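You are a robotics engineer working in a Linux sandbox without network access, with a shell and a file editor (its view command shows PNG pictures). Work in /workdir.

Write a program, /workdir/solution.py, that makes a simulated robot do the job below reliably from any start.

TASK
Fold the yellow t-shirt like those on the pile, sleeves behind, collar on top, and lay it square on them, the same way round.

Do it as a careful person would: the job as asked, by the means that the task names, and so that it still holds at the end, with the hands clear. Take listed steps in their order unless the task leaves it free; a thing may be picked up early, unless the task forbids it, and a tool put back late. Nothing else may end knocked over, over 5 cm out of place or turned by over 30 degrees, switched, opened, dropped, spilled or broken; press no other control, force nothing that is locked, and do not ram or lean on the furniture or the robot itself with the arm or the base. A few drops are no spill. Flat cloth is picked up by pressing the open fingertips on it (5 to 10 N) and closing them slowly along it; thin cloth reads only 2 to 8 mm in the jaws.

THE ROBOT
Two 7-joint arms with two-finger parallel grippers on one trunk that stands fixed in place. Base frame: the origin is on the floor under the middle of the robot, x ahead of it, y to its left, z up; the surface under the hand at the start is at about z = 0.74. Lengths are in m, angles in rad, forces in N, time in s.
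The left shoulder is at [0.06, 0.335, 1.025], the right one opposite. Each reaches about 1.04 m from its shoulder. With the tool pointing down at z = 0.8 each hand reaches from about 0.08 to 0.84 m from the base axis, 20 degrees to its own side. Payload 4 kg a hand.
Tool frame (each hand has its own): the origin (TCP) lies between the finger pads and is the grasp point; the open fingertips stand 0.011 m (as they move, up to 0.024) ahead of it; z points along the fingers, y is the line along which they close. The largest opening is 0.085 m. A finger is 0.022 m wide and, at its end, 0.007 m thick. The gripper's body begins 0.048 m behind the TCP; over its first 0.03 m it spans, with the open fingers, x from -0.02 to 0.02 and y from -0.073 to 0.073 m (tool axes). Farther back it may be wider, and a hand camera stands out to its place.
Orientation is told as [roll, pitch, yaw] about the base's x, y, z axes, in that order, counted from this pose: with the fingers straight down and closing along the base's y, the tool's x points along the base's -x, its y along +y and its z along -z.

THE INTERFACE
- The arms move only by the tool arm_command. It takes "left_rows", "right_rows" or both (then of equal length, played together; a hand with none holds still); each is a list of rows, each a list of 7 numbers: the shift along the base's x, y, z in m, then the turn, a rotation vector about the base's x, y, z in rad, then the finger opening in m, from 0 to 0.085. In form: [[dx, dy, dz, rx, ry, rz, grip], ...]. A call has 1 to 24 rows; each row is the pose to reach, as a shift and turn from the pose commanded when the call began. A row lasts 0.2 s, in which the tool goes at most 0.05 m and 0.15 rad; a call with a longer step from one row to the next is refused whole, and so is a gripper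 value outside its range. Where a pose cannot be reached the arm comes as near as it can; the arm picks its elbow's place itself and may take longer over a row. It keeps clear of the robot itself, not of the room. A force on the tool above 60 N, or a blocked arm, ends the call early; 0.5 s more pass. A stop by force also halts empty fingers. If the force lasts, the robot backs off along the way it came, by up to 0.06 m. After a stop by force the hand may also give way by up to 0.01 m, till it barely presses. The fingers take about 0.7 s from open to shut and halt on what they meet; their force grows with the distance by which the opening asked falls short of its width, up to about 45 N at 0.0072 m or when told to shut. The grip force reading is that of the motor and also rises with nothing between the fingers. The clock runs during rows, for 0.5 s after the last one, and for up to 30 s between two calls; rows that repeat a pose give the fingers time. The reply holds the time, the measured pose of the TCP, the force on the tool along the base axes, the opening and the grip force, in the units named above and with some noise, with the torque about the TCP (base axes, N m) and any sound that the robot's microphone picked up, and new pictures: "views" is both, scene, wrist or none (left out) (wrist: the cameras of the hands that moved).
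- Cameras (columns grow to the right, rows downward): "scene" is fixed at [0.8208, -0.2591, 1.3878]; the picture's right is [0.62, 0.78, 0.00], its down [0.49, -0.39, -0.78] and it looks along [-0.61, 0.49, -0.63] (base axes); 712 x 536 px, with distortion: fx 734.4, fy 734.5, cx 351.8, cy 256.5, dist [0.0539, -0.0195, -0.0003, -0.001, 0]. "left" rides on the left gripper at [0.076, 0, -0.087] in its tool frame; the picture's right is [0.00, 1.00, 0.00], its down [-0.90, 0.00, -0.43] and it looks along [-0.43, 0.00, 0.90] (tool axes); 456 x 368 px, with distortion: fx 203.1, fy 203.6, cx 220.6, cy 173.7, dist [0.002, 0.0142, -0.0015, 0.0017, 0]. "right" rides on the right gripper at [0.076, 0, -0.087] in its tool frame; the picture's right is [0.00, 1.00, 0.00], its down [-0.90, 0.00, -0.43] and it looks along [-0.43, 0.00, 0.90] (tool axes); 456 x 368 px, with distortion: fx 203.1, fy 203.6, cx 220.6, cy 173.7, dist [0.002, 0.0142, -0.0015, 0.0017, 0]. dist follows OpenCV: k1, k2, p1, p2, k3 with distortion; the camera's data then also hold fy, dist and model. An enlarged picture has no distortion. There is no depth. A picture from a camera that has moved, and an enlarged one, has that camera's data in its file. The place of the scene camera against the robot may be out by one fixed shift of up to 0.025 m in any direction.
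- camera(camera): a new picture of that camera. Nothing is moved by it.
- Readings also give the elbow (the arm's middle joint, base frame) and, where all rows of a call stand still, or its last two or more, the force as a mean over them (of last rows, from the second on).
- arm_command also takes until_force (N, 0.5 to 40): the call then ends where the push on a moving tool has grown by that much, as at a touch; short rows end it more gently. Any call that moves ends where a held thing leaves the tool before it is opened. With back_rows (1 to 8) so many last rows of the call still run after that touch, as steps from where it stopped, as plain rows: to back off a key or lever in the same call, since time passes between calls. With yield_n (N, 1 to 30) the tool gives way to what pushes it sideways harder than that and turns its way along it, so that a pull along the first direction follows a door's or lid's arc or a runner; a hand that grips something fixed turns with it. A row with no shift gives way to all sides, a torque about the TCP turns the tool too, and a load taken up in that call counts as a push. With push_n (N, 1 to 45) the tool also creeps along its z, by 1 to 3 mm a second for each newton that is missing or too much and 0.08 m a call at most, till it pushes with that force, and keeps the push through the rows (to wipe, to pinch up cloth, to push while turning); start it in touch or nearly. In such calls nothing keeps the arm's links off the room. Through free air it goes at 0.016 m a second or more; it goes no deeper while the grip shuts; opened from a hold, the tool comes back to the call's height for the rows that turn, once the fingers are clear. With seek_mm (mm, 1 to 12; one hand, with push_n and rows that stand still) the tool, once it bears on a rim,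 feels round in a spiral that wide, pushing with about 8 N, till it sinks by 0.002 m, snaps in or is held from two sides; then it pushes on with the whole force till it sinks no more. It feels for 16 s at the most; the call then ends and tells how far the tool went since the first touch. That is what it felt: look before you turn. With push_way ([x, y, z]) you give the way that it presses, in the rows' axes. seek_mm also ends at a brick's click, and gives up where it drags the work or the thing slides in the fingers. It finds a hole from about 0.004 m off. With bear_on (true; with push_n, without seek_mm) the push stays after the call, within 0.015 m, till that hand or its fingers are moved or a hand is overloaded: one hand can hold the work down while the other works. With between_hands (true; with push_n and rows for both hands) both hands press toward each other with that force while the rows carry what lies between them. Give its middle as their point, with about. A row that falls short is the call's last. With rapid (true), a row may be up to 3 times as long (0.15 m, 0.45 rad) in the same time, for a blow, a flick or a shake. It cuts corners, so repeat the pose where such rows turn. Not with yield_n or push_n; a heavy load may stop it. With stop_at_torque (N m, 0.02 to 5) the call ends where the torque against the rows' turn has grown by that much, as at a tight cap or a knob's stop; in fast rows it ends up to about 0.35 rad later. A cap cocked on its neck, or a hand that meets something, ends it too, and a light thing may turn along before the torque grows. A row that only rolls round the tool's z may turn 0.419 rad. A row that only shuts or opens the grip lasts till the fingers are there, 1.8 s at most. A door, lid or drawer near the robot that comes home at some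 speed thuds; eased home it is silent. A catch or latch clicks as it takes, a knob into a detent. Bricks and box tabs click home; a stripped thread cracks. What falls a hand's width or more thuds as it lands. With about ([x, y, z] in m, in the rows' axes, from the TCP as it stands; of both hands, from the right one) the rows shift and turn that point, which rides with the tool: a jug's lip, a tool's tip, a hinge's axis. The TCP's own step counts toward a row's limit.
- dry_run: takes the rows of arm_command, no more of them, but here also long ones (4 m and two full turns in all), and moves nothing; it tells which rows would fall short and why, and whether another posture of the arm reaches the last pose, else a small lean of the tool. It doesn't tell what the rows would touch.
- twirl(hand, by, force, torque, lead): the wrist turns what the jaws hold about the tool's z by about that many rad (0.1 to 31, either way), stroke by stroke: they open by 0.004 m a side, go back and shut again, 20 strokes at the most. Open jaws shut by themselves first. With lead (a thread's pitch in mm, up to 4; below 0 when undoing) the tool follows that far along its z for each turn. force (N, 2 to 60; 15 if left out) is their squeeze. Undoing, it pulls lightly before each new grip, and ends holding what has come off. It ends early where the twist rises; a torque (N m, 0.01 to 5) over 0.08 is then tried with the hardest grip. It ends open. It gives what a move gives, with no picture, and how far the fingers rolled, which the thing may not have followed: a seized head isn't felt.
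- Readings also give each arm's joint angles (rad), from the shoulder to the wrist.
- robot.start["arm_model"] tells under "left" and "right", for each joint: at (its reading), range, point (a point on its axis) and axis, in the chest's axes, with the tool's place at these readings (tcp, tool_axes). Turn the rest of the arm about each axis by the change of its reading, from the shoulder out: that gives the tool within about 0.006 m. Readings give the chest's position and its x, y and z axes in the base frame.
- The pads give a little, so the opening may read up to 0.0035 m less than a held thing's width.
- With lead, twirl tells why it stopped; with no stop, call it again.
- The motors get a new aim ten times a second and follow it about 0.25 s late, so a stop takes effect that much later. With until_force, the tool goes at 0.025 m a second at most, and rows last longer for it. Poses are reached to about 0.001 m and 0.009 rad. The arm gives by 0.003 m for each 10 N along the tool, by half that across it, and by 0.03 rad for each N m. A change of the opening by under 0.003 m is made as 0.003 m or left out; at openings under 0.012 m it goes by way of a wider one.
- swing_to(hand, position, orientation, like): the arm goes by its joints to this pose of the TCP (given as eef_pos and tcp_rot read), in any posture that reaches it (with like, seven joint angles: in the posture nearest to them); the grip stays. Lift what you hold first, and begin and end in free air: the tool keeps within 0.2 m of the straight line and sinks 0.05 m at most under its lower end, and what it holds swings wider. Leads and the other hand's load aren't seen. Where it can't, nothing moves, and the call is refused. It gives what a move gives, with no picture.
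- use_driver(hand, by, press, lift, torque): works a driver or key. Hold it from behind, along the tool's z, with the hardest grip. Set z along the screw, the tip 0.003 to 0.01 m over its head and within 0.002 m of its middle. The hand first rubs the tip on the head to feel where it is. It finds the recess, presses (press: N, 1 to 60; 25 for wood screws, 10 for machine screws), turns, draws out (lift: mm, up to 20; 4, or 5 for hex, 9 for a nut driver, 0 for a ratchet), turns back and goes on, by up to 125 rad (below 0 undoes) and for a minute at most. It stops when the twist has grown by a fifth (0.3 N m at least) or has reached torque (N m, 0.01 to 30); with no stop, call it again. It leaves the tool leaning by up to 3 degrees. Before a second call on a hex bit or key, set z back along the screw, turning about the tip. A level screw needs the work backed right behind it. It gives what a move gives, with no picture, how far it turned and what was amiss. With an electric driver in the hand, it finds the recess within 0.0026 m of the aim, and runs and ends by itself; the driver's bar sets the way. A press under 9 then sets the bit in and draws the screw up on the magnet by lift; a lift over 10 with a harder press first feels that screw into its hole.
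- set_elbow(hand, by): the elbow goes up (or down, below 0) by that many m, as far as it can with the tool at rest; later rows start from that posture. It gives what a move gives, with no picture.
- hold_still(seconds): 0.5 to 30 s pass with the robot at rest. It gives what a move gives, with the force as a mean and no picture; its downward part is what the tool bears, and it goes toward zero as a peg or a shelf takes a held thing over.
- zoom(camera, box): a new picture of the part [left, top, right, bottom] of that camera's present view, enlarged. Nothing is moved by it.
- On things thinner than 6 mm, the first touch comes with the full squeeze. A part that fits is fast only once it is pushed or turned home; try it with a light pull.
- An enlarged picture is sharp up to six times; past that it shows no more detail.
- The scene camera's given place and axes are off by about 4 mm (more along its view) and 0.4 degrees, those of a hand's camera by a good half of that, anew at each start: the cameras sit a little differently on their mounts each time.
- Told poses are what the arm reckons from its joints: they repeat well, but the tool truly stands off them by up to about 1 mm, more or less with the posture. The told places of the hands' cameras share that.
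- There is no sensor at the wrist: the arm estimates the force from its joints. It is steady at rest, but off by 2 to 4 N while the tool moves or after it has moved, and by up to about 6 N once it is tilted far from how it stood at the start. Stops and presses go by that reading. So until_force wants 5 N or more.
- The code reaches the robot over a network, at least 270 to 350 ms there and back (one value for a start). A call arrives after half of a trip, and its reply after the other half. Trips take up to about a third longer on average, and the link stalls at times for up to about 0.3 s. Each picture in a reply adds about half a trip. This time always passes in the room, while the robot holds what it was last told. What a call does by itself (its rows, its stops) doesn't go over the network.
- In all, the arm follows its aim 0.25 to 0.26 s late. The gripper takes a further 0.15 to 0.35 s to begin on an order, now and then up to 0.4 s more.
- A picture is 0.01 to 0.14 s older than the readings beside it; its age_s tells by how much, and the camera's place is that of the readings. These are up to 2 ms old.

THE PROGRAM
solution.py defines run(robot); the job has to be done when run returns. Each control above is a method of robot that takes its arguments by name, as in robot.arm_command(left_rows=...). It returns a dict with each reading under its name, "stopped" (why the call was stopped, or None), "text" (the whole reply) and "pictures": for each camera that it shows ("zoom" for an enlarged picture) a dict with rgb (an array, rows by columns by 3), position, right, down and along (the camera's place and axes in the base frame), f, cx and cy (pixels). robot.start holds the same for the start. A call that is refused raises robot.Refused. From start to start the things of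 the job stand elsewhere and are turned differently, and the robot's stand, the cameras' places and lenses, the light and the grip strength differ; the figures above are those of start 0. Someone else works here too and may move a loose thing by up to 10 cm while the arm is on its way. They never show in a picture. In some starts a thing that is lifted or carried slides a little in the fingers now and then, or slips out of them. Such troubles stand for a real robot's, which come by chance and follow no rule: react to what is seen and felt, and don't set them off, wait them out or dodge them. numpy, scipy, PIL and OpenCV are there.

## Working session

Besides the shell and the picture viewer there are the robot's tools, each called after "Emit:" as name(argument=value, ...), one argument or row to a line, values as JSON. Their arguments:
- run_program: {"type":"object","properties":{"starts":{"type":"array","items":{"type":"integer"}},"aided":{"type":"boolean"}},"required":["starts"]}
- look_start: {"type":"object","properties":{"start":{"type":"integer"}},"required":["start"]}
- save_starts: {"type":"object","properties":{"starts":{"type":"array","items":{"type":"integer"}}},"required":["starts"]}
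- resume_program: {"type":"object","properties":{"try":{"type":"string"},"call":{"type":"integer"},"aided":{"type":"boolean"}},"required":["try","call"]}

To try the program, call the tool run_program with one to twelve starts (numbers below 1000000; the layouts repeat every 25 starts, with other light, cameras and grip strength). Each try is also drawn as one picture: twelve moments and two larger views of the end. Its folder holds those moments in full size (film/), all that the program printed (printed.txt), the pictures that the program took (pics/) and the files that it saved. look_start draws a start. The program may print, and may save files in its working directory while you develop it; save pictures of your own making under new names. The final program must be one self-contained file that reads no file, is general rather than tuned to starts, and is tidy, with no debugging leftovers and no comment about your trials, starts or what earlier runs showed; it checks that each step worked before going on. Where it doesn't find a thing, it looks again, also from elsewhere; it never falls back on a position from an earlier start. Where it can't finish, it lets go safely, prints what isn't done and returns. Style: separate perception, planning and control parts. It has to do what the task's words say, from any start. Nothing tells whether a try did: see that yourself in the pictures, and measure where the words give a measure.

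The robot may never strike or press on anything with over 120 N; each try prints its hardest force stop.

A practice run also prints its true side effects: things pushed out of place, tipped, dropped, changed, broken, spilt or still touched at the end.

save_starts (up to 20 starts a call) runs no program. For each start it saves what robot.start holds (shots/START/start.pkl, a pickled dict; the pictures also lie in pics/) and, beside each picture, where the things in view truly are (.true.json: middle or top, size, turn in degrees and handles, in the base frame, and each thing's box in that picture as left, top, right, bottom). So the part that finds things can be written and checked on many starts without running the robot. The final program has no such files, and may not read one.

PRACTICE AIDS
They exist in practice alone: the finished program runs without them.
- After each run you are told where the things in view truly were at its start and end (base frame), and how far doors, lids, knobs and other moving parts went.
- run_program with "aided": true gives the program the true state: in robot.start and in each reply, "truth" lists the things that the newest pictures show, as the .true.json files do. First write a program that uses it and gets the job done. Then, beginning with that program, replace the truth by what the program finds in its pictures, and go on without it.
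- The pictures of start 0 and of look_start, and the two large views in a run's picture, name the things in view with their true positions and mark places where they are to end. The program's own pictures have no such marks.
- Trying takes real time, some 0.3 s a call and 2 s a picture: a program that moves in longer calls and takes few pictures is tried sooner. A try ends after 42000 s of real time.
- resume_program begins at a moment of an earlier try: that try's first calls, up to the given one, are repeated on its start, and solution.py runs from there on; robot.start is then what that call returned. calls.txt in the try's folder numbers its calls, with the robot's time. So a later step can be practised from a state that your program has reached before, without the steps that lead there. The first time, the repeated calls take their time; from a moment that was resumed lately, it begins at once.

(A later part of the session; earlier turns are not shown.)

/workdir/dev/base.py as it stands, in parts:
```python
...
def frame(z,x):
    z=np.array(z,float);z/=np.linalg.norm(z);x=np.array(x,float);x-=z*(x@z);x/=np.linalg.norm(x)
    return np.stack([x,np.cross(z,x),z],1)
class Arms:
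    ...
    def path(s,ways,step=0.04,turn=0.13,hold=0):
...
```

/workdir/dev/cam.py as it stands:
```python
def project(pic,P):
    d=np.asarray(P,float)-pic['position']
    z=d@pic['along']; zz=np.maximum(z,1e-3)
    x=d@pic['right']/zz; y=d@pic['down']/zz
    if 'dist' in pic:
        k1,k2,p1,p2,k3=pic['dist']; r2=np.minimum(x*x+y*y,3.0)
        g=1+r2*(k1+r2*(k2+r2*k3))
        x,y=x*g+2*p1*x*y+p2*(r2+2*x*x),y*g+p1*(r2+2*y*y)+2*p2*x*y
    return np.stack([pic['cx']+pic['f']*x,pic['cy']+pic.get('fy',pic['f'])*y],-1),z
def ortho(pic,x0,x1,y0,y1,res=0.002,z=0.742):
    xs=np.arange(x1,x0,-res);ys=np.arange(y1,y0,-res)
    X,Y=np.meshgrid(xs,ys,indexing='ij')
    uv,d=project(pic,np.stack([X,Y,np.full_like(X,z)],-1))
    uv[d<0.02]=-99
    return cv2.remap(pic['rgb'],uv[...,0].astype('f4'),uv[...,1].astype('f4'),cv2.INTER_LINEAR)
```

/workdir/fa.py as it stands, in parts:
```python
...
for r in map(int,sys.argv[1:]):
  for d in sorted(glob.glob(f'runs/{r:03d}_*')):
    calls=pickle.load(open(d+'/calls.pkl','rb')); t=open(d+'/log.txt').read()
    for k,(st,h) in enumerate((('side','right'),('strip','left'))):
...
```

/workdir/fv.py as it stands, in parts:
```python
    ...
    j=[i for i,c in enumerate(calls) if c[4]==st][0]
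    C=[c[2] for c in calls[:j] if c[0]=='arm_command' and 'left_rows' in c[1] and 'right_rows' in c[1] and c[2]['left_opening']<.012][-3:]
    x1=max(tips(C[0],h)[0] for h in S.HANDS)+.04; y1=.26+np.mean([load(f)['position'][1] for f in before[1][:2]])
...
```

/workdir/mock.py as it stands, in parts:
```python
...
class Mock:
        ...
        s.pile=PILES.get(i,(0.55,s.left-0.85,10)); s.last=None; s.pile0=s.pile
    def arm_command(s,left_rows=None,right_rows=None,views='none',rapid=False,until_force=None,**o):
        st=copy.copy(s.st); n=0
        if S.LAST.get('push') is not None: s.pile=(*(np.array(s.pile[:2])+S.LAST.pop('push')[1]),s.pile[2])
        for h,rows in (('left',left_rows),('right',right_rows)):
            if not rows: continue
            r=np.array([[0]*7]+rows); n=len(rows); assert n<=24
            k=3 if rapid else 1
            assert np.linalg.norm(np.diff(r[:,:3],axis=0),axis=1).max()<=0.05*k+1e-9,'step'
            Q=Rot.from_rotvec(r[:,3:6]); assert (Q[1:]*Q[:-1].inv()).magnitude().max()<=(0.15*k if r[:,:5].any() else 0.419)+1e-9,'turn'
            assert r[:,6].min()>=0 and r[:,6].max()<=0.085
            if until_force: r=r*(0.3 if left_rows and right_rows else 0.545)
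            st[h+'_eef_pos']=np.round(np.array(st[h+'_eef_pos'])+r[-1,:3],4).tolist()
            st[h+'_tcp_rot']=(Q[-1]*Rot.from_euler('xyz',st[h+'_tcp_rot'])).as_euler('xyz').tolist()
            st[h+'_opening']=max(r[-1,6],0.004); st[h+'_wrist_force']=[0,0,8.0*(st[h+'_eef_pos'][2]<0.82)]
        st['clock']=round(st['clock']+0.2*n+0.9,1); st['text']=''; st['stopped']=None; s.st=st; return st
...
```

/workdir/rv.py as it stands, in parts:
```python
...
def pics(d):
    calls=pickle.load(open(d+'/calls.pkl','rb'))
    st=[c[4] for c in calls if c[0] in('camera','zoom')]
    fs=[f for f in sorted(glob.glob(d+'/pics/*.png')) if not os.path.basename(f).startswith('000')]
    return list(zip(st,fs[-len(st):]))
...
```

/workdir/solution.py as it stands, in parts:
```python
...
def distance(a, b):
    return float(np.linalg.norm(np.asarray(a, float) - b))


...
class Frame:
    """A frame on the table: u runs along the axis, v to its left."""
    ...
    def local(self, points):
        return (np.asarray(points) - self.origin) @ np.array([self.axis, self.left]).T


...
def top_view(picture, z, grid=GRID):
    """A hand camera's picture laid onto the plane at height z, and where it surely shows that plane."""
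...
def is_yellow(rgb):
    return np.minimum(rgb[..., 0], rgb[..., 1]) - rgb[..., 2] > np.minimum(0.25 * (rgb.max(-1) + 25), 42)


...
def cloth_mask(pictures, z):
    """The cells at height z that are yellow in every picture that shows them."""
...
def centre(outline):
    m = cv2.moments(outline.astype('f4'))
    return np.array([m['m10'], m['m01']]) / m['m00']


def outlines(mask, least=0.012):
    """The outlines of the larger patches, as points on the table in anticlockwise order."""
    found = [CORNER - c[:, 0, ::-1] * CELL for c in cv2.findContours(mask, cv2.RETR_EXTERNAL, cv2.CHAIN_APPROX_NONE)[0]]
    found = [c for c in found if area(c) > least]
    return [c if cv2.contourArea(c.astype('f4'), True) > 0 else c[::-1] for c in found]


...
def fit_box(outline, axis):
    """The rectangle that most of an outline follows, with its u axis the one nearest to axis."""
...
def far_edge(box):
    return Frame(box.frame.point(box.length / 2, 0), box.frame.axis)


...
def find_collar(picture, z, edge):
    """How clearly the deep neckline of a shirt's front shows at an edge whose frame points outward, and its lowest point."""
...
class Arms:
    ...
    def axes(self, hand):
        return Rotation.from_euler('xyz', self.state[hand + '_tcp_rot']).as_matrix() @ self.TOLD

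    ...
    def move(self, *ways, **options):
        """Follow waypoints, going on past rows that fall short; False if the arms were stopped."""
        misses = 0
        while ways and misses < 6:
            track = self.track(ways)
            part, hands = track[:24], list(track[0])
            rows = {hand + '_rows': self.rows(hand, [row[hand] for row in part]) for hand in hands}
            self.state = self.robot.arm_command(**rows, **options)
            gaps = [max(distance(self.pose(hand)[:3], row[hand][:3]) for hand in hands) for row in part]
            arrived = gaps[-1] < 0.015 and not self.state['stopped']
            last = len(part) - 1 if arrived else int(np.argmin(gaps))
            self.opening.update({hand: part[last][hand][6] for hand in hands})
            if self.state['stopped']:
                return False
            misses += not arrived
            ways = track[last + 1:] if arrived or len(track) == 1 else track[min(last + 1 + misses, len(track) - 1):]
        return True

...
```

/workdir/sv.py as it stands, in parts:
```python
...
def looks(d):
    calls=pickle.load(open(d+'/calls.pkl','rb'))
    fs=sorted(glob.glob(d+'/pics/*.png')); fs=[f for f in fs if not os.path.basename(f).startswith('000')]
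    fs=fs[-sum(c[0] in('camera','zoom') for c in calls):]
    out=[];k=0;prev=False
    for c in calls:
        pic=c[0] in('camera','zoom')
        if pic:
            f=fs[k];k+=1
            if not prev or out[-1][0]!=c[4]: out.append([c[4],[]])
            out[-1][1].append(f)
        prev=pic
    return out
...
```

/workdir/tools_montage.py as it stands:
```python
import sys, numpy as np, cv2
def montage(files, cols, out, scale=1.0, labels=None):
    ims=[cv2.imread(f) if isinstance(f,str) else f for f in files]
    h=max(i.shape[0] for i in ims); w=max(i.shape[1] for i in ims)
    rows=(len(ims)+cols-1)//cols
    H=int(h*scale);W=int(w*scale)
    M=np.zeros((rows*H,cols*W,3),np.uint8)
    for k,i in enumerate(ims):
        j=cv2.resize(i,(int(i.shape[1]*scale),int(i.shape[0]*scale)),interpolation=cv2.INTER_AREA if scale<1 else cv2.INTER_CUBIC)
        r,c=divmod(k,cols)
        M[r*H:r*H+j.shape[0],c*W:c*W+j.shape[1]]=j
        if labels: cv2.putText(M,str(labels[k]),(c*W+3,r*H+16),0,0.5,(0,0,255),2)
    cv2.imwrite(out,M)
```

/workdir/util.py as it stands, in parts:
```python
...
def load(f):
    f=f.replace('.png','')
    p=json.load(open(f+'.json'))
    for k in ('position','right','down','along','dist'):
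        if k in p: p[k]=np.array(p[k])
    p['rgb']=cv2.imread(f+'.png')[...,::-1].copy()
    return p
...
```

View /workdir/tmp/a.png

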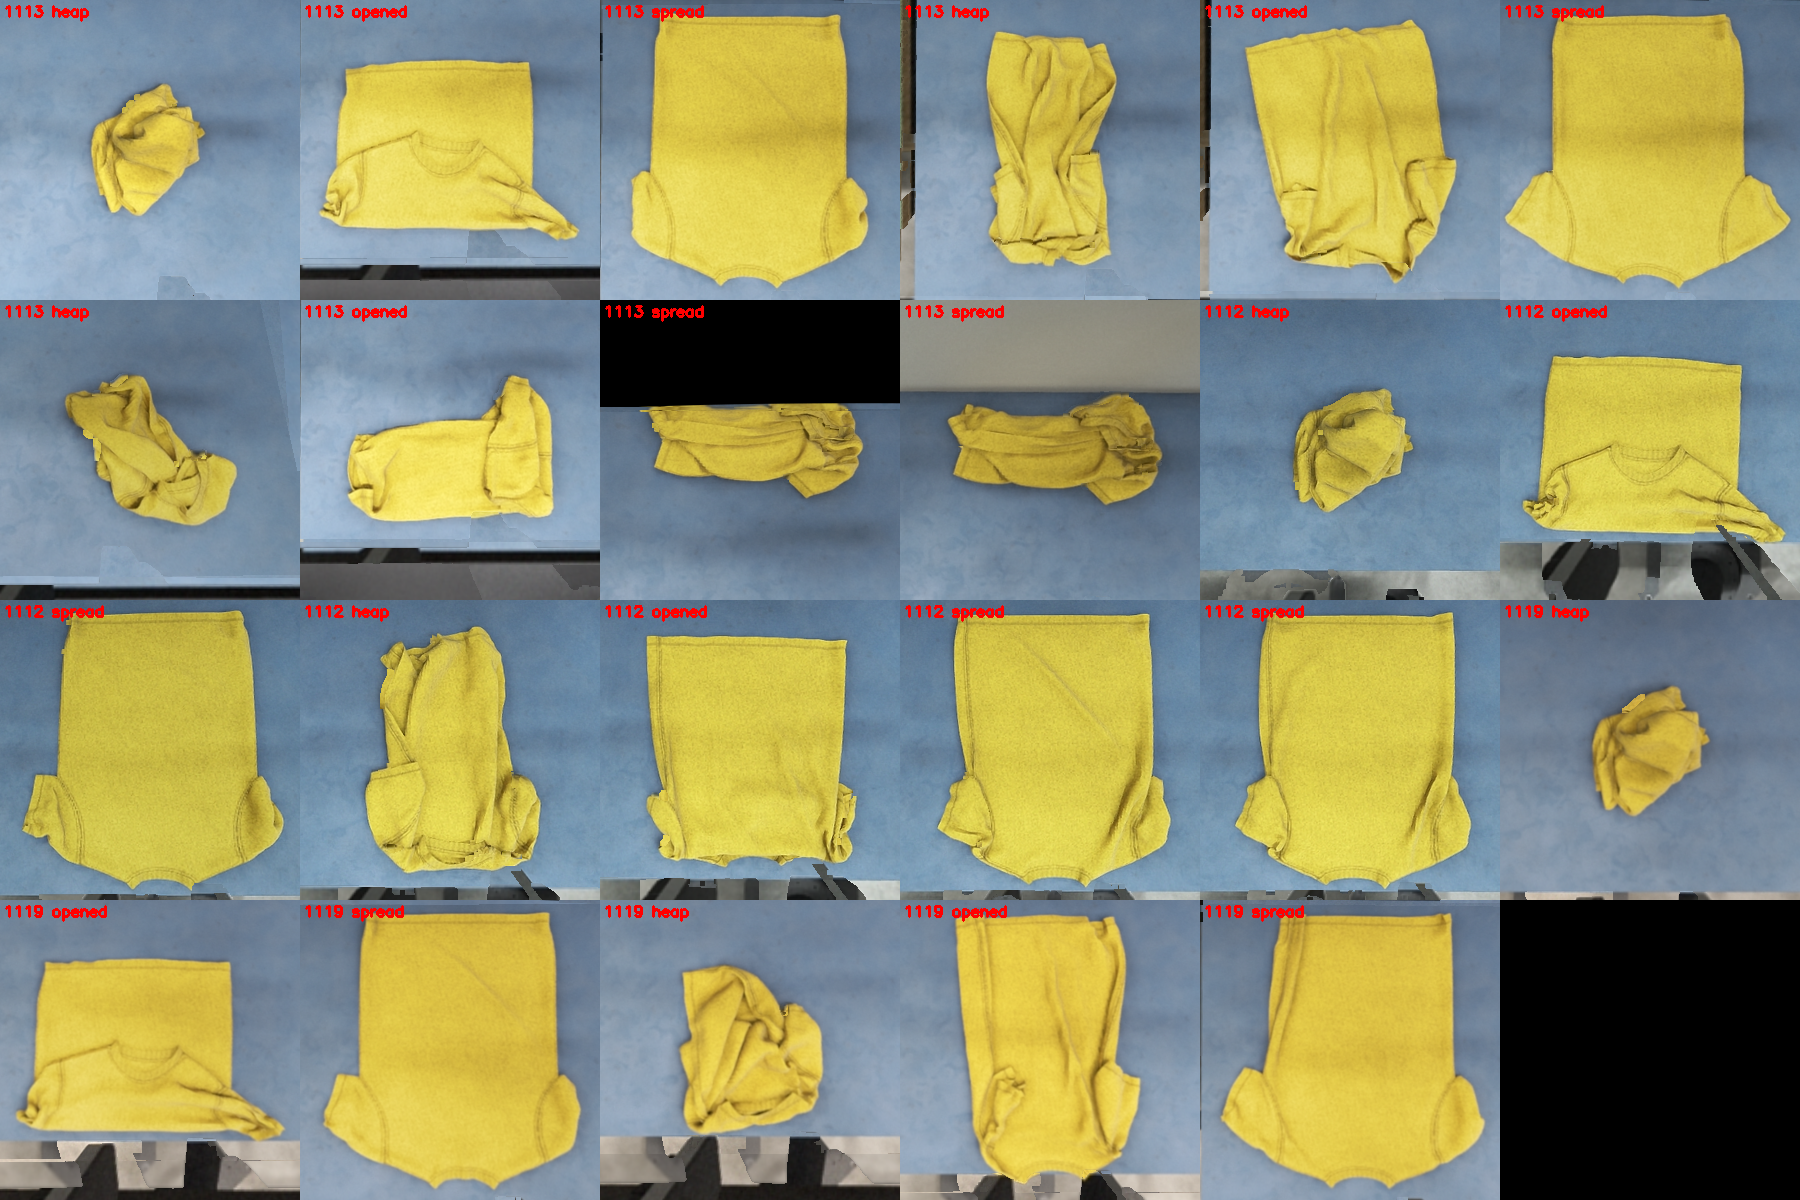

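```bash
cd /workdir && cat > ps.py <<'EOF'
"""ps.py runs: openings after the shoulder pinch and the corner pinch"""
import glob,pickle,sys,re,numpy as np
for r in map(int,sys.argv[1:]):
  for d in sorted(glob.glob(f'runs/{r:03d}_*')):
    calls=pickle.load(open(d+'/calls.pkl','rb')); out=[]; prev=None; last=''
    for i,c in enumerate(calls):
        if c[4]!='hover': last=c[4]
        if c[0]!='arm_command': continue
        s=c[2]
        if prev and c[4]=='hover' and 'left_rows' in c[1] and 'right_rows' in c[1] and s['left_opening']<.015<prev['left_opening'] and last in('strip2','pile','nudged','folded','laid'):
            k='S' if last=='strip2' else 'C' if prev['left_opening']>.05 else 'U'
            nx=next(x[2] for x in calls[i+1:] if x[0]=='arm_command')
            out.append(f"{k} {1e3*s['left_opening']:.1f}>{1e3*nx['left_opening']:.1f} {1e3*s['right_opening']:.1f}>{1e3*nx['right_opening']:.1f} (F{prev['left_wrist_force'][2]:.0f},{prev['right_wrist_force'][2]:.0f} z{1e3*prev['left_eef_pos'][2]-740:.0f},{1e3*prev['right_eef_pos'][2]-740:.0f})")
        prev=s
    print(d[5:].replace('_start',':'),' | '.join(out))
EOF
python ps.py 24 25 26 27 28 29; grep -h "SHOULDER_BITE / 2\|^SHOULDER_BITE" runs/02[0-9]_*/solution.py | sort | uniq -c
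```

```text
024:700 S 1.9>1.9 3.7>1.9 (F6,6 z26,26) | C 4.1>4.1 7.0>5.9 (F8,6 z29,30)
024:703 S 2.0>1.5 6.4>5.5 (F7,13 z26,27) | C 4.4>4.0 6.8>6.4 (F5,15 z28,34)
024:704 S 4.1>4.1 4.3>4.1 (F6,6 z26,26) | U 4.3>4.3 4.3>4.3 (F5,4 z28,30)
024:705 S 3.2>3.2 3.2>2.7 (F9,7 z26,26) | U 6.5>5.9 4.3>4.3 (F9,6 z30,28)
024:706 S 1.9>1.6 4.0>3.6 (F2,8 z26,26) | U 8.9>7.6 7.6>7.6 (F3,11 z28,28)
024:708 S 3.5>3.2 3.2>2.8 (F5,8 z26,26) | C 3.8>3.8 4.9>4.6 (F4,8 z28,28)
024:710 S 0.0>39.9 3.2>3.2 (F7,8 z26,26) | U 5.3>4.8 4.8>4.4 (F10,6 z30,29)
024:714 S 3.5>3.5 4.7>4.0 (F8,8 z26,26) | C 4.7>4.5 6.5>5.3 (F6,6 z28,29)
024:717 S 3.2>2.8 4.0>4.0 (F5,7 z26,26) | C 3.6>3.6 7.2>6.4 (F5,8 z28,29)
024:721 S 3.2>2.8 3.5>3.2 (F8,8 z26,26) | C 6.6>3.8 5.9>4.9 (F4,7 z30,30)
024:723 S 1.9>1.6 3.5>3.5 (F9,7 z27,26) | C 4.1>3.2 6.5>4.9 (F12,8 z30,29)
024:724 S 5.5>5.1 6.5>4.4 (F4,6 z24,26) | C 7.6>7.2 6.1>5.1 (F9,13 z25,30)
025:800 
025:803 
025:804 S 2.9>2.4 5.9>3.5 (F7,9 z26,26) | C 3.5>3.5 4.0>4.0 (F8,8 z28,28)
025:805 
025:806 
025:808 
025:810 
025:814 S 2.0>2.0 2.9>2.9 (F8,7 z26,26) | U 4.0>4.0 3.2>2.9 (F4,7 z27,29)
025:817 S 2.4>2.4 4.0>3.6 (F7,6 z25,26) | U 3.6>3.6 4.0>3.6 (F6,6 z23,25)
025:821 
025:823 
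025:824 
026:0 
026:1 
026:2 
026:3 
026:4 
026:5 
026:6 
026:7 
027:901 S 2.4>2.4 3.5>3.5 (F6,8 z26,26) | C 7.7>7.7 7.7>5.5 (F7,6 z28,28) | U 6.8>6.4 4.4>1.5 (F5,6 z72,74)
027:902 S 4.0>1.7 3.3>3.3 (F6,7 z26,26) | C 5.9>5.3 7.3>6.9 (F6,7 z25,26) | U 2.3>2.3 2.6>2.3 (F5,11 z70,73)
027:904 S 2.5>2.0 4.0>3.5 (F5,8 z26,26) | C 8.5>8.0 8.0>7.5 (F8,7 z25,26) | U 2.7>2.5 3.2>2.7 (F7,12 z70,73)
027:905 S 3.9>3.9 2.3>2.3 (F9,5 z26,26) | C 7.4>7.4 6.2>6.2 (F9,5 z26,28) | U 2.7>2.7 4.3>2.7 (F3,7 z73,74)
027:907 S 3.1>2.7 3.9>3.5 (F7,8 z27,26) | C 7.0>6.6 7.4>7.0 (F10,12 z28,29) | U 3.5>3.1 3.5>3.1 (F4,6 z72,73)
027:912 S 2.0>2.0 6.5>4.0 (F10,8 z26,26) | C 6.7>6.5 8.5>7.5 (F11,11 z23,25) | U 7.3>7.3 0.0>32.0 (F3,6 z71,75)
027:913 S 3.3>3.3 2.7>2.7 (F9,7 z26,26) | C 7.2>6.3 6.0>4.8 (F6,9 z29,29)
027:916 S 3.3>3.0 4.8>2.2 (F8,6 z26,26) | C 9.2>9.2 8.1>6.7 (F6,11 z25,27)
027:917 
027:918 S 2.0>2.0 4.4>4.1 (F5,7 z26,26) | C 4.4>4.4 5.4>5.1 (F11,11 z27,27)
027:919 S 4.1>3.2 6.5>4.8 (F7,4 z26,26) | C 10.4>8.8 7.7>6.8 (F10,9 z25,25)
027:922 S 3.2>3.2 3.5>3.2 (F7,8 z26,26) | C 8.3>8.0 8.0>7.0 (F6,9 z25,26) | U 3.2>3.2 8.0>3.5 (F1,8 z72,74)
028:1000 S 3.5>3.5 2.7>2.7 (F8,9 z25,26) | C 8.1>7.3 7.6>7.6 (F6,8 z28,25)
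028:1003 S 0.0>40.5 2.9>2.9 (F5,7 z26,25) | C 7.7>7.7 6.4>5.9 (F6,6 z28,28)
028:1006 S 3.2>3.2 3.2>3.2 (F5,6 z26,26) | C 6.8>6.5 6.0>4.8 (F6,7 z29,27)
028:1008 S 3.6>3.3 4.5>3.6 (F11,10 z25,24) | C 6.0>4.5 7.5>7.2 (F7,6 z28,26)
028:1009 S 3.6>3.2 3.2>3.2 (F6,9 z25,26) | C 7.6>6.8 6.5>5.9 (F6,6 z28,27)
028:1010 S 2.0>2.0 3.2>3.2 (F6,6 z26,26) | C 6.0>4.0 6.0>4.4 (F4,8 z26,28)
028:1011 S 2.0>2.0 2.7>2.5 (F6,11 z26,26) | C 7.3>6.7 6.5>4.7 (F5,8 z27,27)
028:1014 S 5.2>2.0 3.6>3.2 (F7,6 z26,26) | C 4.4>4.4 6.8>6.8 (F9,7 z28,28)
028:1015 S 2.5>2.0 3.2>2.7 (F6,8 z26,26) | C 4.5>3.5 6.7>6.5 (F6,6 z28,28)
028:1020 S 3.7>3.1 6.1>5.4 (F4,6 z26,26) | C 8.2>7.5 8.2>7.5 (F6,5 z27,28)
028:1021 S 2.0>2.0 4.0>2.0 (F5,7 z26,25) | C 4.8>4.4 6.0>4.8 (F6,8 z26,28)
028:1023 S 1.7>0.3 2.8>2.5 (F5,9 z26,26) | S 2.8>2.8 3.1>3.1 (F5,6 z26,26) | C 3.9>3.9 7.3>6.7 (F8,5 z28,27)
029:1101 S 3.1>3.1 3.6>3.1 (F5,9 z26,26) | C 7.3>6.4 6.4>4.8 (F5,4 z28,28)
029:1102 S 1.2>40.0 3.2>3.2 (F7,12 z26,25) | C 6.8>6.0 4.8>4.8 (F6,10 z28,28)
029:1104 S 2.0>2.0 3.1>2.8 (F5,9 z26,26) | C 8.4>8.4 6.7>6.4 (F3,9 z26,29)
029:1105 S 3.9>3.1 3.6>3.6 (F6,7 z26,27) | C 6.4>6.4 8.1>7.6 (F9,4 z28,27) | U 3.9>3.6 1.7>1.7 (F5,5 z71,72) | S 5.9>5.3 2.8>2.8 (F7,4 z26,26) | C 4.5>4.5 6.7>5.9 (F8,6 z29,28)
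029:1107 S 2.0>2.0 3.2>3.2 (F6,8 z25,25) | C 6.5>4.9 6.8>5.9 (F4,6 z26,27)
029:1112 S 3.8>3.5 3.2>3.2 (F6,6 z26,26) | C 6.4>6.1 7.0>6.4 (F5,9 z28,30) | U 3.2>2.9 5.1>3.8 (F4,2 z72,69) | S 3.8>3.5 4.5>3.8 (F5,6 z26,26) | C 6.4>6.1 8.0>7.7 (F4,8 z28,28)
029:1113 S 0.0>39.6 3.2>3.2 (F6,7 z26,26) | U 4.4>4.0 3.2>3.2 (F7,6 z33,34) | S 3.2>2.8 3.6>3.2 (F7,8 z26,26) | C 6.8>4.8 8.8>8.4 (F5,9 z28,28)
029:1116 S 3.0>3.0 3.3>3.3 (F7,7 z26,26) | C 8.9>8.5 4.4>4.1 (F8,6 z29,28)
029:1117 S 3.1>3.1 3.6>3.1 (F6,6 z26,26) | C 6.5>5.7 6.8>6.5 (F11,5 z29,28)
029:1118 S 2.1>2.1 3.2>2.7 (F6,6 z26,26) | C 6.3>6.1 4.8>4.8 (F6,9 z26,28)
029:1119 S 1.9>1.9 3.2>3.2 (F8,7 z26,26) | C 6.5>6.0 6.5>6.0 (F8,8 z26,28) | U 4.3>4.3 1.6>1.6 (F6,4 z70,72) | S 3.6>3.2 3.6>3.6 (F8,6 z26,26) | C 6.5>5.6 6.7>6.0 (F10,9 z28,27)
029:1122 S 2.4>2.1 3.3>3.3 (F7,4 z26,25) | C 6.9>6.3 7.2>7.2 (F4,7 z27,28)
     24         shoulders[hand] = u[abs(v - off) < 0.004].min() + SHOULDER_BITE / 2 - 0.007, off
     24 SHOULDER_BITE, CORNER_BITE = 0.04, 0.058
```

```bash
cd /workdir && cat ct.py; cat util.py
```

```text
import sys,importlib.util,re
from sv import *
import solution as S
S.note=lambda *a:None
def pic(f):
    p=load(f); return p
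for d in sorted(glob.glob(f'runs/{int(sys.argv[1]):03d}_*')):
    line=d[-4:]; seen=set()
    for stage,files in looks(d):
        if stage in seen or stage not in('pile','laid','spread','folded'): continue
        seen.add(stage)
        raw=[pic(f) for f in files if 'zoom' not in f and 'scene' not in f]; zo=[pic(f) for f in files if 'zoom' in f]
        z={'pile':.777,'laid':.795,'spread':.745,'folded':.75}[stage]
        os_=S.outlines(S.cloth_mask(raw,z)); c=np.mean([p['position'][:2] for p in raw],0)
        o=min(os_,key=lambda o:S.distance(S.centre(o),c))
        if stage=='spread':
            sh=S.measure_shirt(o,(1,0)); line+=' back %.2f'%max(S.find_collar(p,z,S.Frame(sh.frame.origin,-sh.frame.axis)).clarity for p in zo[-2:])
        elif stage=='pile':
            b=S.fit_box(o,(1,0)); line+=' pile '+' '.join('%.2f'%S.find_collar(zo[-1],z,S.far_edge(S.fit_box(o,a))).clarity for a in (b.frame.axis,b.frame.left,-b.frame.axis,-b.frame.left))
        else:
            b=S.fit_box(o,(1,0)); k=max((S.find_collar(p,z+.005*(stage=='folded'),S.far_edge(b)) for p in zo[-2:]),key=lambda k:k.clarity); line+=f' {stage} %.2f %s'%(k.clarity,b.frame.local(k.point).round(3))
    print(line)
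import json,glob,os,pickle,numpy as np,cv2
exec(open('/workdir/dev/cam.py').read())
from tools_montage import montage
def load(f):
    f=f.replace('.png','')
    p=json.load(open(f+'.json'))
    for k in ('position','right','down','along','dist'):
        if k in p: p[k]=np.array(p[k])
    p['rgb']=cv2.imread(f+'.png')[...,::-1].copy()
    return p
def run_dir(n): return glob.glob(f'/workdir/runs/{int(n):03d}_*')[0]
```

```bash
cd /workdir && cat > sg.py <<'EOF'
"""sg.py runs: the shoulder pinch seen from the hover pictures"""
import sys
from sv import *
import solution as S
from scipy.spatial.transform import Rotation as R
S.note=lambda *a:None
rows=[];ims=[];lab=[]
for r in map(int,sys.argv[1:]):
  for d in sorted(glob.glob(f'runs/{r:03d}_*')):
    calls=pickle.load(open(d+'/calls.pkl','rb'))
    fs=sorted(glob.glob(d+'/pics/*.png')); fs=[f for f in fs if not os.path.basename(f).startswith('000')]
    fs=fs[-sum(c[0] in('camera','zoom') for c in calls):]; k=0; last=''; pics={}; prev=None; big=[]
    for i,c in enumerate(calls):
        if c[4]!='hover': last=c[4]
        if c[0] in('camera','zoom'):
            if c[0]=='camera': pics[c[1]['camera']]=fs[k]
            if c[0]=='zoom' and c[4]=='strip2': big=(big+[fs[k]])[-2:]
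            k+=1
        if c[0]!='arm_command': continue
        s=c[2]
        if prev and c[4]=='hover' and last=='strip2' and 'left_rows' in c[1] and 'right_rows' in c[1] and s['left_opening']<.015<prev['left_opening']:
            for h in S.HANDS:
                p=np.array(prev[h+'_eef_pos']); A=R.from_euler('xyz',prev[h+'_tcp_rot']).as_matrix()@np.diag([-1.,1,-1])
                y=A[:2,1]*np.sign(A[0,1]); F=S.Frame(p[:2],y)
                grid=F.origin+(np.moveaxis(np.indices((120,120)),0,-1)[::-1,::-1]-60)*0.001@np.array([F.axis,F.left])
                rgb,seen=S.top_view(load(pics[h]),0.745,grid); m=S.is_yellow(rgb)
                col=m[:,50:70].mean(1)>.5; edge=(59-np.max(np.nonzero(col)[0]))
                rows.append((h,s[h+'_opening']*1e3,edge+20,d[5:].replace('_start',':')))
                im=cv2.resize(np.clip(rgb[...,::-1],0,255).astype('u1'),None,fx=1.6,fy=1.6)
                for a in(-1,1): cv2.rectangle(im,(int(1.6*49),int(1.6*(59+a*20))),(int(1.6*71),int(1.6*(59+a*27))),(0,0,255),1)
                if h=='left': ims.append((s[h+'_opening'],im,f"{rows[-1][3]} {rows[-1][1]:.1f}"))
        prev=s
for h in S.HANDS: print(h,' '.join(f'{o:.1f}:{g}' for _,o,g,_ in sorted(r for r in rows if r[0]==h)), np.mean([r[2] for r in rows if r[0]==h]))
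ims.sort(key=lambda x:x[0]); montage([x[1] for x in ims],9,'tmp/a.png',1.0,[x[2] for x in ims])
EOF
python sg.py 24 27 28 29
```

```text
Traceback (most recent call last):
  File "/workdir/sg.py", line 16, in <module>
    if c[0]=='camera': pics[c[1]['camera']]=fs[k]
                                            ~~^^^
IndexError: list index out of range
```

View /workdir/tmp/a.png

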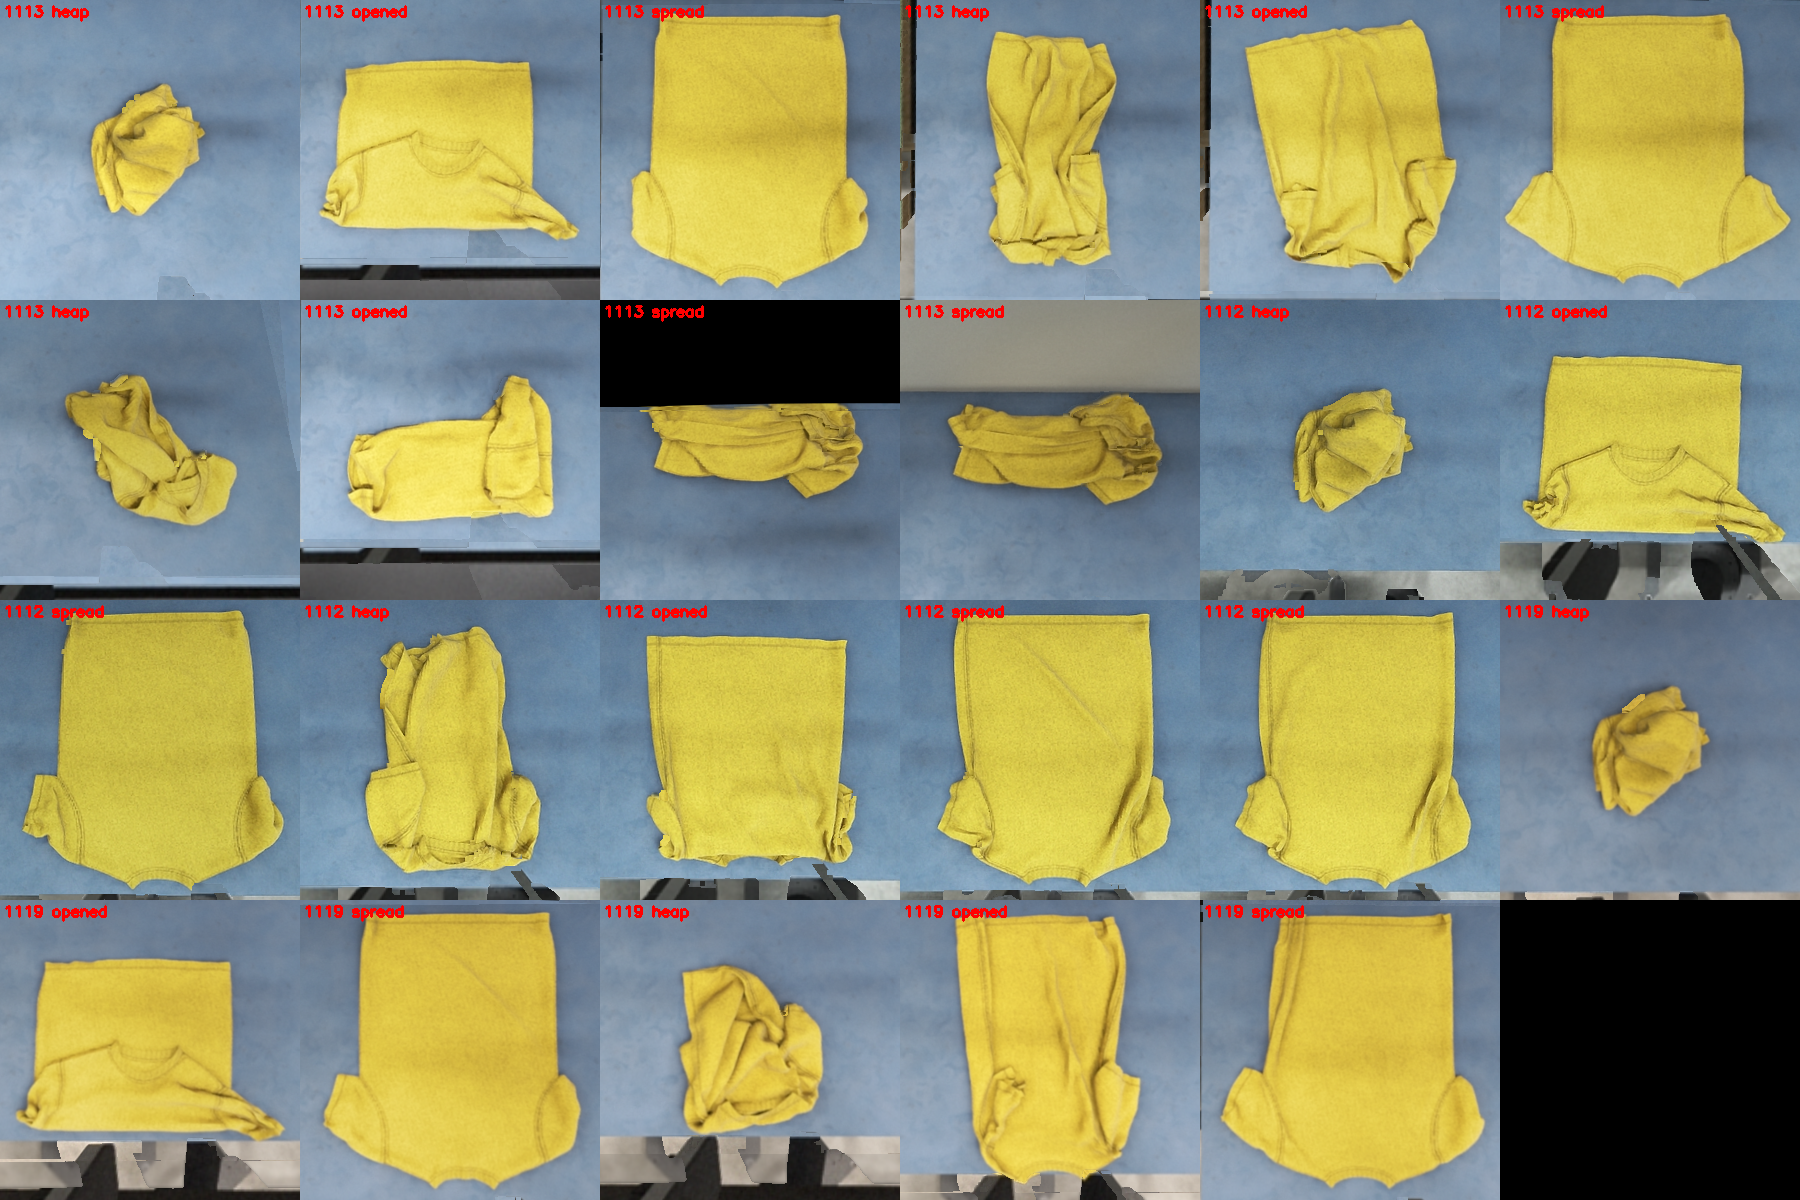

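```bash
cd /workdir && sed -i "s/    fs=fs\[-sum(c\[0\] in('camera','zoom') for c in calls):\]; k=0/    if len(fs)<sum(c[0] in('camera','zoom') for c in calls): print('no pics',d); continue\n    fs=fs[-sum(c[0] in('camera','zoom') for c in calls):]; k=0/" sg.py && python sg.py 24 27 28 29; df -h /workdir | tail -1
```

```text
no pics runs/024_start700
no pics runs/024_start703
no pics runs/024_start704
no pics runs/024_start705
no pics runs/024_start706
no pics runs/024_start708
no pics runs/024_start710
no pics runs/024_start714
no pics runs/024_start717
no pics runs/024_start721
no pics runs/024_start723
no pics runs/024_start724
left 0.0:5 0.0:8 1.2:10 1.7:9 1.9:8 2.0:7 2.0:10 2.0:10 2.0:11 2.0:11 2.0:16 2.0:17 2.1:16 2.4:10 2.4:13 2.5:12 2.5:15 2.8:9 3.0:10 3.1:9 3.1:10 3.1:11 3.2:6 3.2:8 3.2:11 3.3:6 3.3:8 3.5:8 3.6:5 3.6:5 3.6:9 3.7:7 3.8:4 3.8:5 3.9:7 3.9:8 4.0:8 4.1:7 5.2:2 5.9:2 8.825
right 2.3:14 2.7:8 2.7:11 2.7:23 2.8:9 2.8:15 2.9:10 3.1:18 3.1:19 3.2:7 3.2:9 3.2:10 3.2:10 3.2:11 3.2:11 3.2:13 3.2:15 3.2:15 3.2:16 3.3:8 3.3:8 3.3:20 3.5:11 3.5:13 3.6:7 3.6:8 3.6:9 3.6:11 3.6:11 3.6:17 3.9:5 4.0:5 4.0:11 4.4:6 4.5:13 4.5:17 4.8:7 6.1:6 6.5:7 6.5:9 11.325
/dev/vda        252G  2.7G   79G   4% /
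```

View /workdir/tmp/a.png

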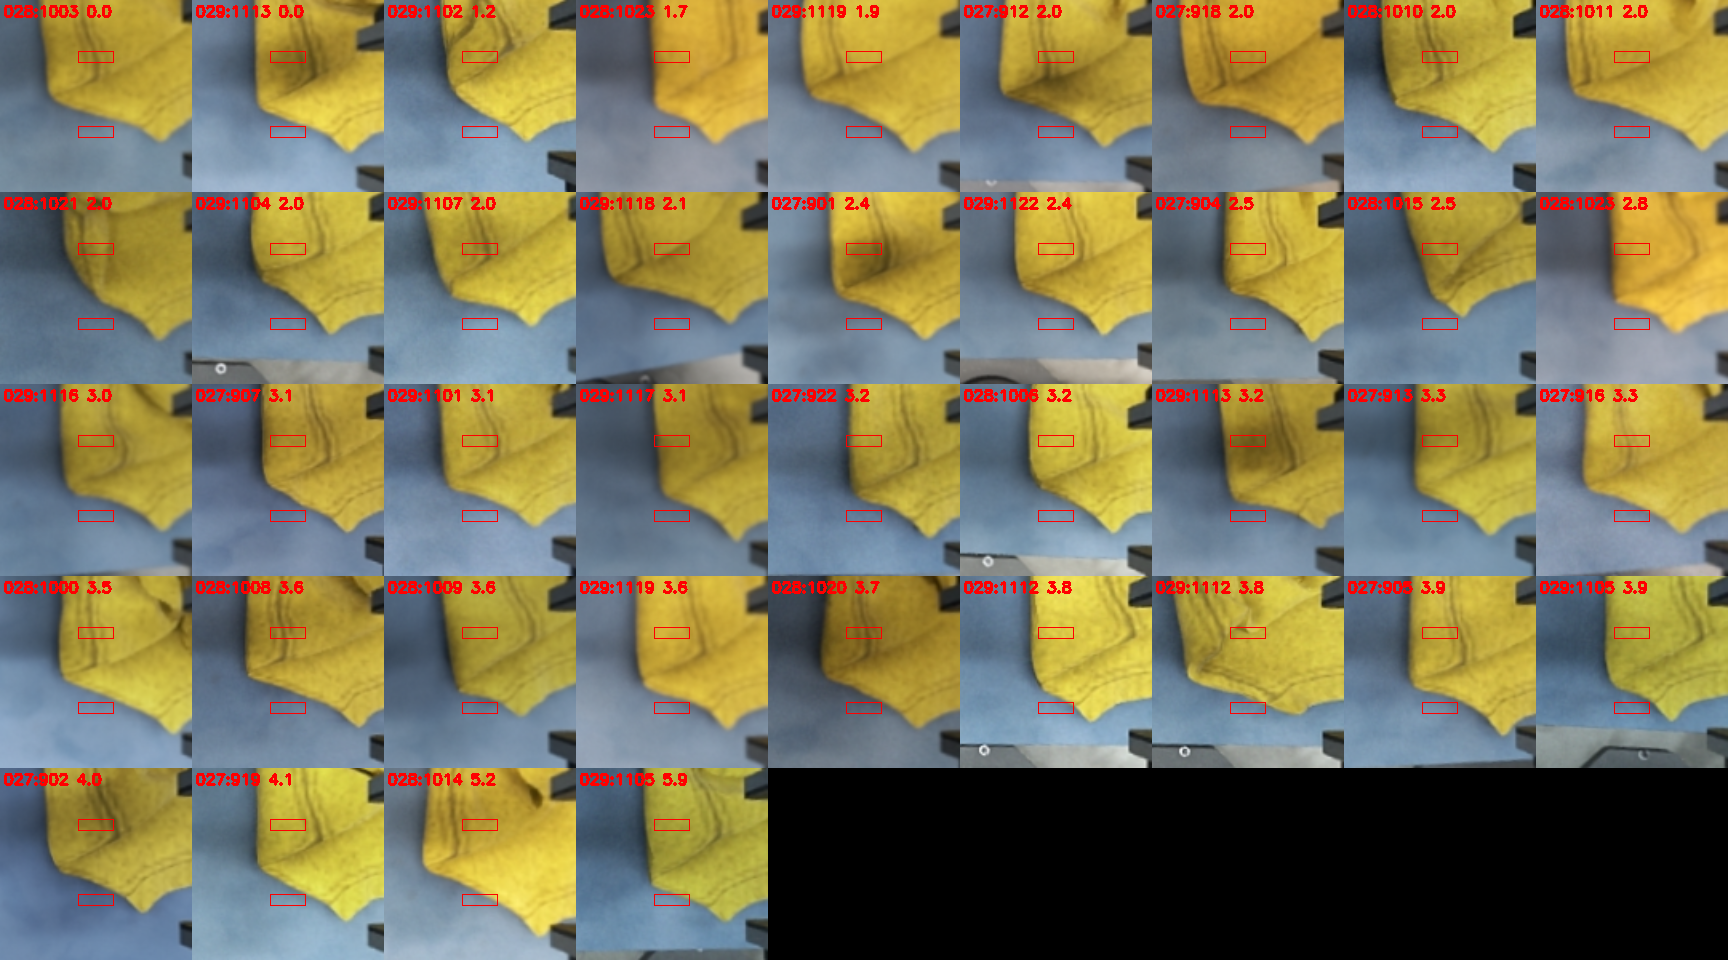

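```bash
cd /workdir && for d in runs/02[5-9]_*; do l=$(grep -h "^## shirt" $d/log.txt | awk '{printf "%s/%s%s ", $3,$7,($8=="True"?"*":"")}'); n=$(echo $l | wc -w); [ $n -gt 2 ] && echo "${d:5} $l"; done; head -12 runs/029_start1101/calls.txt | cut -c1-300; ls runs/029_start1101/pics | tail -5
```

```text
025_start800 0.014/0.108 0.014/0.149 0.021/0.152 0.013/0.133 0.015/0.143 0.01/0.149 0.012/0.132 
025_start803 0.019/0.113 0.015/0.133 0.014/0.138 0.013/0.134 0.01/0.143 0.023/0.147 0.013/0.135 
025_start805 0.01/0.108 0.008/0.146 0.014/0.149 0.008/0.125 0.009/0.147 0.022/0.132 0.009/0.128 
025_start806 0.022/0.108 0.023/0.146 0.012/0.134 0.01/0.147 0.016/0.154 0.01/0.133 0.02/0.149 
025_start808 0.017/0.113 0.017/0.147 0.019/0.148 0.009/0.126 0.008/0.137 0.021/0.142 0.016/0.126 0.013/0.144 
025_start810 0.025/0.11 0.009/0.142 0.026/0.142 0.031/0.117 0.009/0.138 0.026/0.147 0.012/0.132 0.009/0.147 
025_start821 0.02/0.111 0.01/0.14 0.026/0.144 0.022/0.121 0.015/0.139 0.022/0.145 0.013/0.128 0.004/0.146 
025_start824 0.014/0.108 0.016/0.155 0.021/0.152 0.015/0.13 0.017/0.153 0.02/0.153 0.018/0.129 
027_start901 0.015/0.109 0.008/0.167* 0.046/0.056 / 
027_start902 0.016/0.11 0.017/0.165* / 
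027_start904 0.016/0.113 0.016/0.167* / 0.006/0.127 0.015/0.168* 
027_start905 0.014/0.109 0.014/0.17* / 
027_start907 0.021/0.11 0.022/0.165* 0.042/0.085 0.017/0.151 0.037/0.159 
027_start912 0.018/0.112 0.011/0.166* / 
027_start919 0.013/0.11 0.015/0.169 0.018/0.167* 
027_start922 0.014/0.108 0.011/0.166* / 0.009/0.136 0.018/0.168* 
028_start1023 0.019/0.111 0.023/0.165* 0.022/0.085 0.035/0.158 0.006/0.135 0.013/0.167* 
029_start1105 0.016/0.109 0.015/0.16 0.03/0.167* 0.028/0.126 0.026/0.136 0.019/0.151 0.032/0.136 0.011/0.15 0.019/0.161* 
029_start1112 0.017/0.112 0.022/0.168* 0.005/0.134 0.006/0.158 0.015/0.159* 
029_start1113 0.021/0.108 0.015/0.166* 0.027/0.129 0.026/0.17* 0.028/0.066 0.036/0.049 
029_start1119 0.015/0.113 0.011/0.174* 0.029/0.13 0.017/0.167* 
1 8.5 s swing_to
2 17.3 s swing_to
3 17.7 s camera
4 18.2 s camera
5 22.2 s arm_command
6 22.5 s camera
7 23.1 s zoom
8 26.3 s arm_command
9 29.6 s arm_command
10 31.2 s arm_command
11 35.4 s arm_command
12 35.8 s camera
180_zoom.png
182_right.json
182_right.png
183_zoom.json
183_zoom.png
```

```bash
cd /workdir && cat > cl.py <<'EOF'
"""collar clarity of laid shirts against the height assumed"""
import sys
from sv import *
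import solution as S
S.note=lambda *a:None
for r in sys.argv[1:]:
  for d in sorted(glob.glob(f'runs/{int(r):03d}_*')):
    for stage,files in looks(d):
        if stage not in('laid',) or not any('zoom' in f for f in files): continue
        raw=[load(f) for f in files if 'zoom' not in f and 'scene' not in f]; zo=[load(f) for f in files if 'zoom' in f]
        os_=S.outlines(S.cloth_mask(raw,.797)); c=np.mean([p['position'][:2] for p in raw],0)
        o=min(os_,key=lambda o:S.distance(S.centre(o),c)); b=S.fit_box(o,(1,0))
        ks=[S.find_collar(zo[-1],z,S.far_edge(b)) for z in (.797,.81,.823)]
        print(d[5:],' '.join('%.2f (%3.0f)'%(k.clarity,1e3*b.frame.local(k.point)[1]) for k in ks))
EOF
python cl.py 27 28 29
```

```text
027_start901 1.74 (-11) 2.35 (-13) 2.53 (-13)
027_start902 2.54 ( 17) 2.56 ( 17) 2.56 ( 17)
027_start904 2.25 (  6) 2.53 (  6) 2.50 (  5)
027_start904 2.79 ( 10) 2.78 (  9) 2.81 (  8)
027_start905 2.62 ( -2) 2.57 ( -3) 2.54 ( -3)
027_start907 2.46 (  2) 2.48 (  3) 2.39 (  4)
027_start907 2.96 ( 11) 2.97 ( 11) 2.98 ( 11)
027_start912 2.53 ( -2) 2.54 ( -3) 2.54 ( -3)
027_start913 2.43 (-19) 2.45 (-17) 2.53 (-15)
027_start916 2.60 (  0) 2.62 ( -1) 2.57 ( -2)
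027_start918 2.03 (-19) 2.28 (-17) 2.52 (-15)
027_start919 2.58 (  5) 2.53 (  4) 2.51 (  5)
027_start922 2.58 (  4) 2.66 (  4) 2.67 (  4)
028_start1000 2.24 ( -2) 2.05 ( -1) 1.86 ( -1)
028_start1003 2.57 ( -3) 2.36 ( -5) 2.47 ( -5)
028_start1006 2.63 (  5) 2.67 (  6) 2.70 (  6)
028_start1008 2.72 ( -4) 2.67 ( -3) 2.60 ( -1)
028_start1009 2.32 ( 17) 2.53 ( 17) 2.57 ( 17)
028_start1010 1.93 ( -2) 2.12 ( -1) 2.20 ( -0)
028_start1011 2.33 (-12) 2.52 (-10) 2.57 ( -9)
028_start1014 2.57 (-12) 2.47 (-10) 2.58 ( -9)
028_start1015 2.28 ( -1) 2.29 (  0) 2.22 (  2)
028_start1020 2.48 ( -6) 2.42 ( -4) 2.29 ( -3)
028_start1021 2.73 ( -8) 2.64 ( -7) 2.42 ( -7)
028_start1023 2.51 ( -3) 2.52 ( -2) 2.48 ( -1)
029_start1101 2.58 ( -4) 2.61 ( -4) 2.54 ( -4)
029_start1102 2.72 (  3) 2.72 (  2) 2.74 (  2)
029_start1104 2.17 (  6) 2.27 (  5) 2.42 (  5)
029_start1105 1.71 ( 20) 1.77 ( 19) 1.81 ( 18)
029_start1105 1.05 ( 30) 1.00 ( 26) 1.06 ( 48)
029_start1107 2.47 (  0) 2.49 ( -0) 2.58 (  2)
029_start1112 2.21 ( 25) 2.37 ( 23) 2.50 ( 22)
029_start1112 2.45 (-10) 2.45 ( -9) 2.51 ( -9)
029_start1113 1.06 ( -4) 1.63 (  0) 2.35 ( -1)
029_start1113 2.75 ( 12) 2.76 ( 13) 2.80 ( 11)
029_start1116 2.54 (  6) 2.73 (  5) 2.68 (  6)
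029_start1117 2.49 (  4) 2.43 (  5) 2.39 (  6)
029_start1118 2.72 (-10) 2.69 ( -9) 2.69 ( -7)
029_start1119 2.76 (  6) 2.61 (  8) 2.56 (  8)
029_start1119 2.68 ( -4) 2.69 ( -3) 2.54 ( -1)
029_start1122 2.53 ( 11) 2.46 ( 13) 2.42 ( 13)
```

```bash
cd /workdir && cat > cl2.py <<'EOF'
import sys
from sv import *
import solution as S
S.note=lambda *a:None
def box(files,z):
    raw=[load(f) for f in files if 'zoom' not in f and 'scene' not in f]
    os_=S.outlines(S.cloth_mask(raw,z)); c=np.mean([p['position'][:2] for p in raw],0)
    o=min(os_,key=lambda o:S.distance(S.centre(o),c)); return S.fit_box(o,(1,0))
for r in sys.argv[1:]:
  for d in sorted(glob.glob(f'runs/{int(r):03d}_*')):
    line=d[5:]; P=None; last=None
    for stage,files in looks(d):
        zo=[f for f in files if 'zoom' in f]
        if not zo: continue
        if stage in('pile','nudged'): last=files
        if stage=='folded':
            b=box(files,.75); line+=' T '+' '.join('%.2f(%.0f)'%(k.clarity,1e3*b.frame.local(k.point)[1]) for k in (max((S.find_collar(load(f),z,S.far_edge(b)) for f in zo[-2:]),key=lambda k:k.clarity) for z in (.755,.77)))
        if stage=='laid':
            P=box(last,.777); k=S.find_collar(load(zo[-1]),.823,S.far_edge(P)); line+=' | L %.2f %s'%(k.clarity,(1e3*P.frame.local(k.point)).round())
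    print(line)
EOF
python cl2.py 28 29
```

```text
028_start1000 T 1.78(-24) 1.83(-20) | L 1.79 [47.  4.]
028_start1003 T 2.21(-7) 2.12(-3) | L 2.43 [58. -3.]
028_start1006 T 1.71(-7) 1.62(-11) | L 2.71 [48.  8.]
028_start1008 T 1.57(-7) 1.47(-4) | L 2.70 [64. -7.]
028_start1009 T 2.73(5) 2.63(0) | L 2.49 [64. 15.]
028_start1010 T 2.45(2) 2.48(-7) | L 2.40 [59. -6.]
028_start1011 T 2.66(-10) 2.61(-14) | L 2.68 [ 60. -18.]
028_start1014 T 2.23(6) 2.21(12) | L 2.40 [ 60. -12.]
028_start1015 T 2.59(5) 2.64(1) | L 2.18 [49. -4.]
028_start1020 T 2.44(-1) 2.36(-1) | L 2.26 [59. -7.]
028_start1021 T 1.83(-8) 1.77(-11) | L 2.46 [59.  1.]
028_start1023 T 2.78(-4) 2.82(2) | L 2.42 [ 59. -22.]
029_start1101 T 2.30(0) 2.22(-5) | L 2.60 [62. -5.]
029_start1102 T 2.39(-3) 2.28(-7) | L 2.59 [58. 13.]
029_start1104 T 2.62(2) 2.54(6) | L 2.47 [57. -1.]
029_start1105 T 2.17(12) 2.07(5) | L 2.19 [56.  1.] T 2.48(-9) 2.39(-4) | L 2.21 [ 45. -11.]
029_start1107 T 2.42(4) 2.53(-0) | L 2.58 [63. -6.]
029_start1112 T 2.17(2) 2.07(-3) | L 2.67 [64. 15.] T 2.41(3) 2.44(-1) | L 1.99 [ 65. -11.]
029_start1113 T 2.33(21) 2.30(24) T 2.33(4) 2.31(-1) | L 0.59 [ 23. -21.] | L 0.00 [112.  -0.]
029_start1116 T 2.86(-3) 2.86(-5) | L 2.77 [61. 15.]
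029_start1117 T 2.74(4) 2.69(-2) | L 2.34 [60.  6.]
029_start1118 T 2.56(0) 2.53(-4) | L 2.67 [57. -4.]
029_start1119 T 2.58(-9) 2.38(-13) | L 2.61 [65.  8.] T 2.76(5) 2.71(1) | L 2.52 [65. -8.]
029_start1122 T 2.45(6) 2.39(9) | L 2.50 [53. 18.]
```

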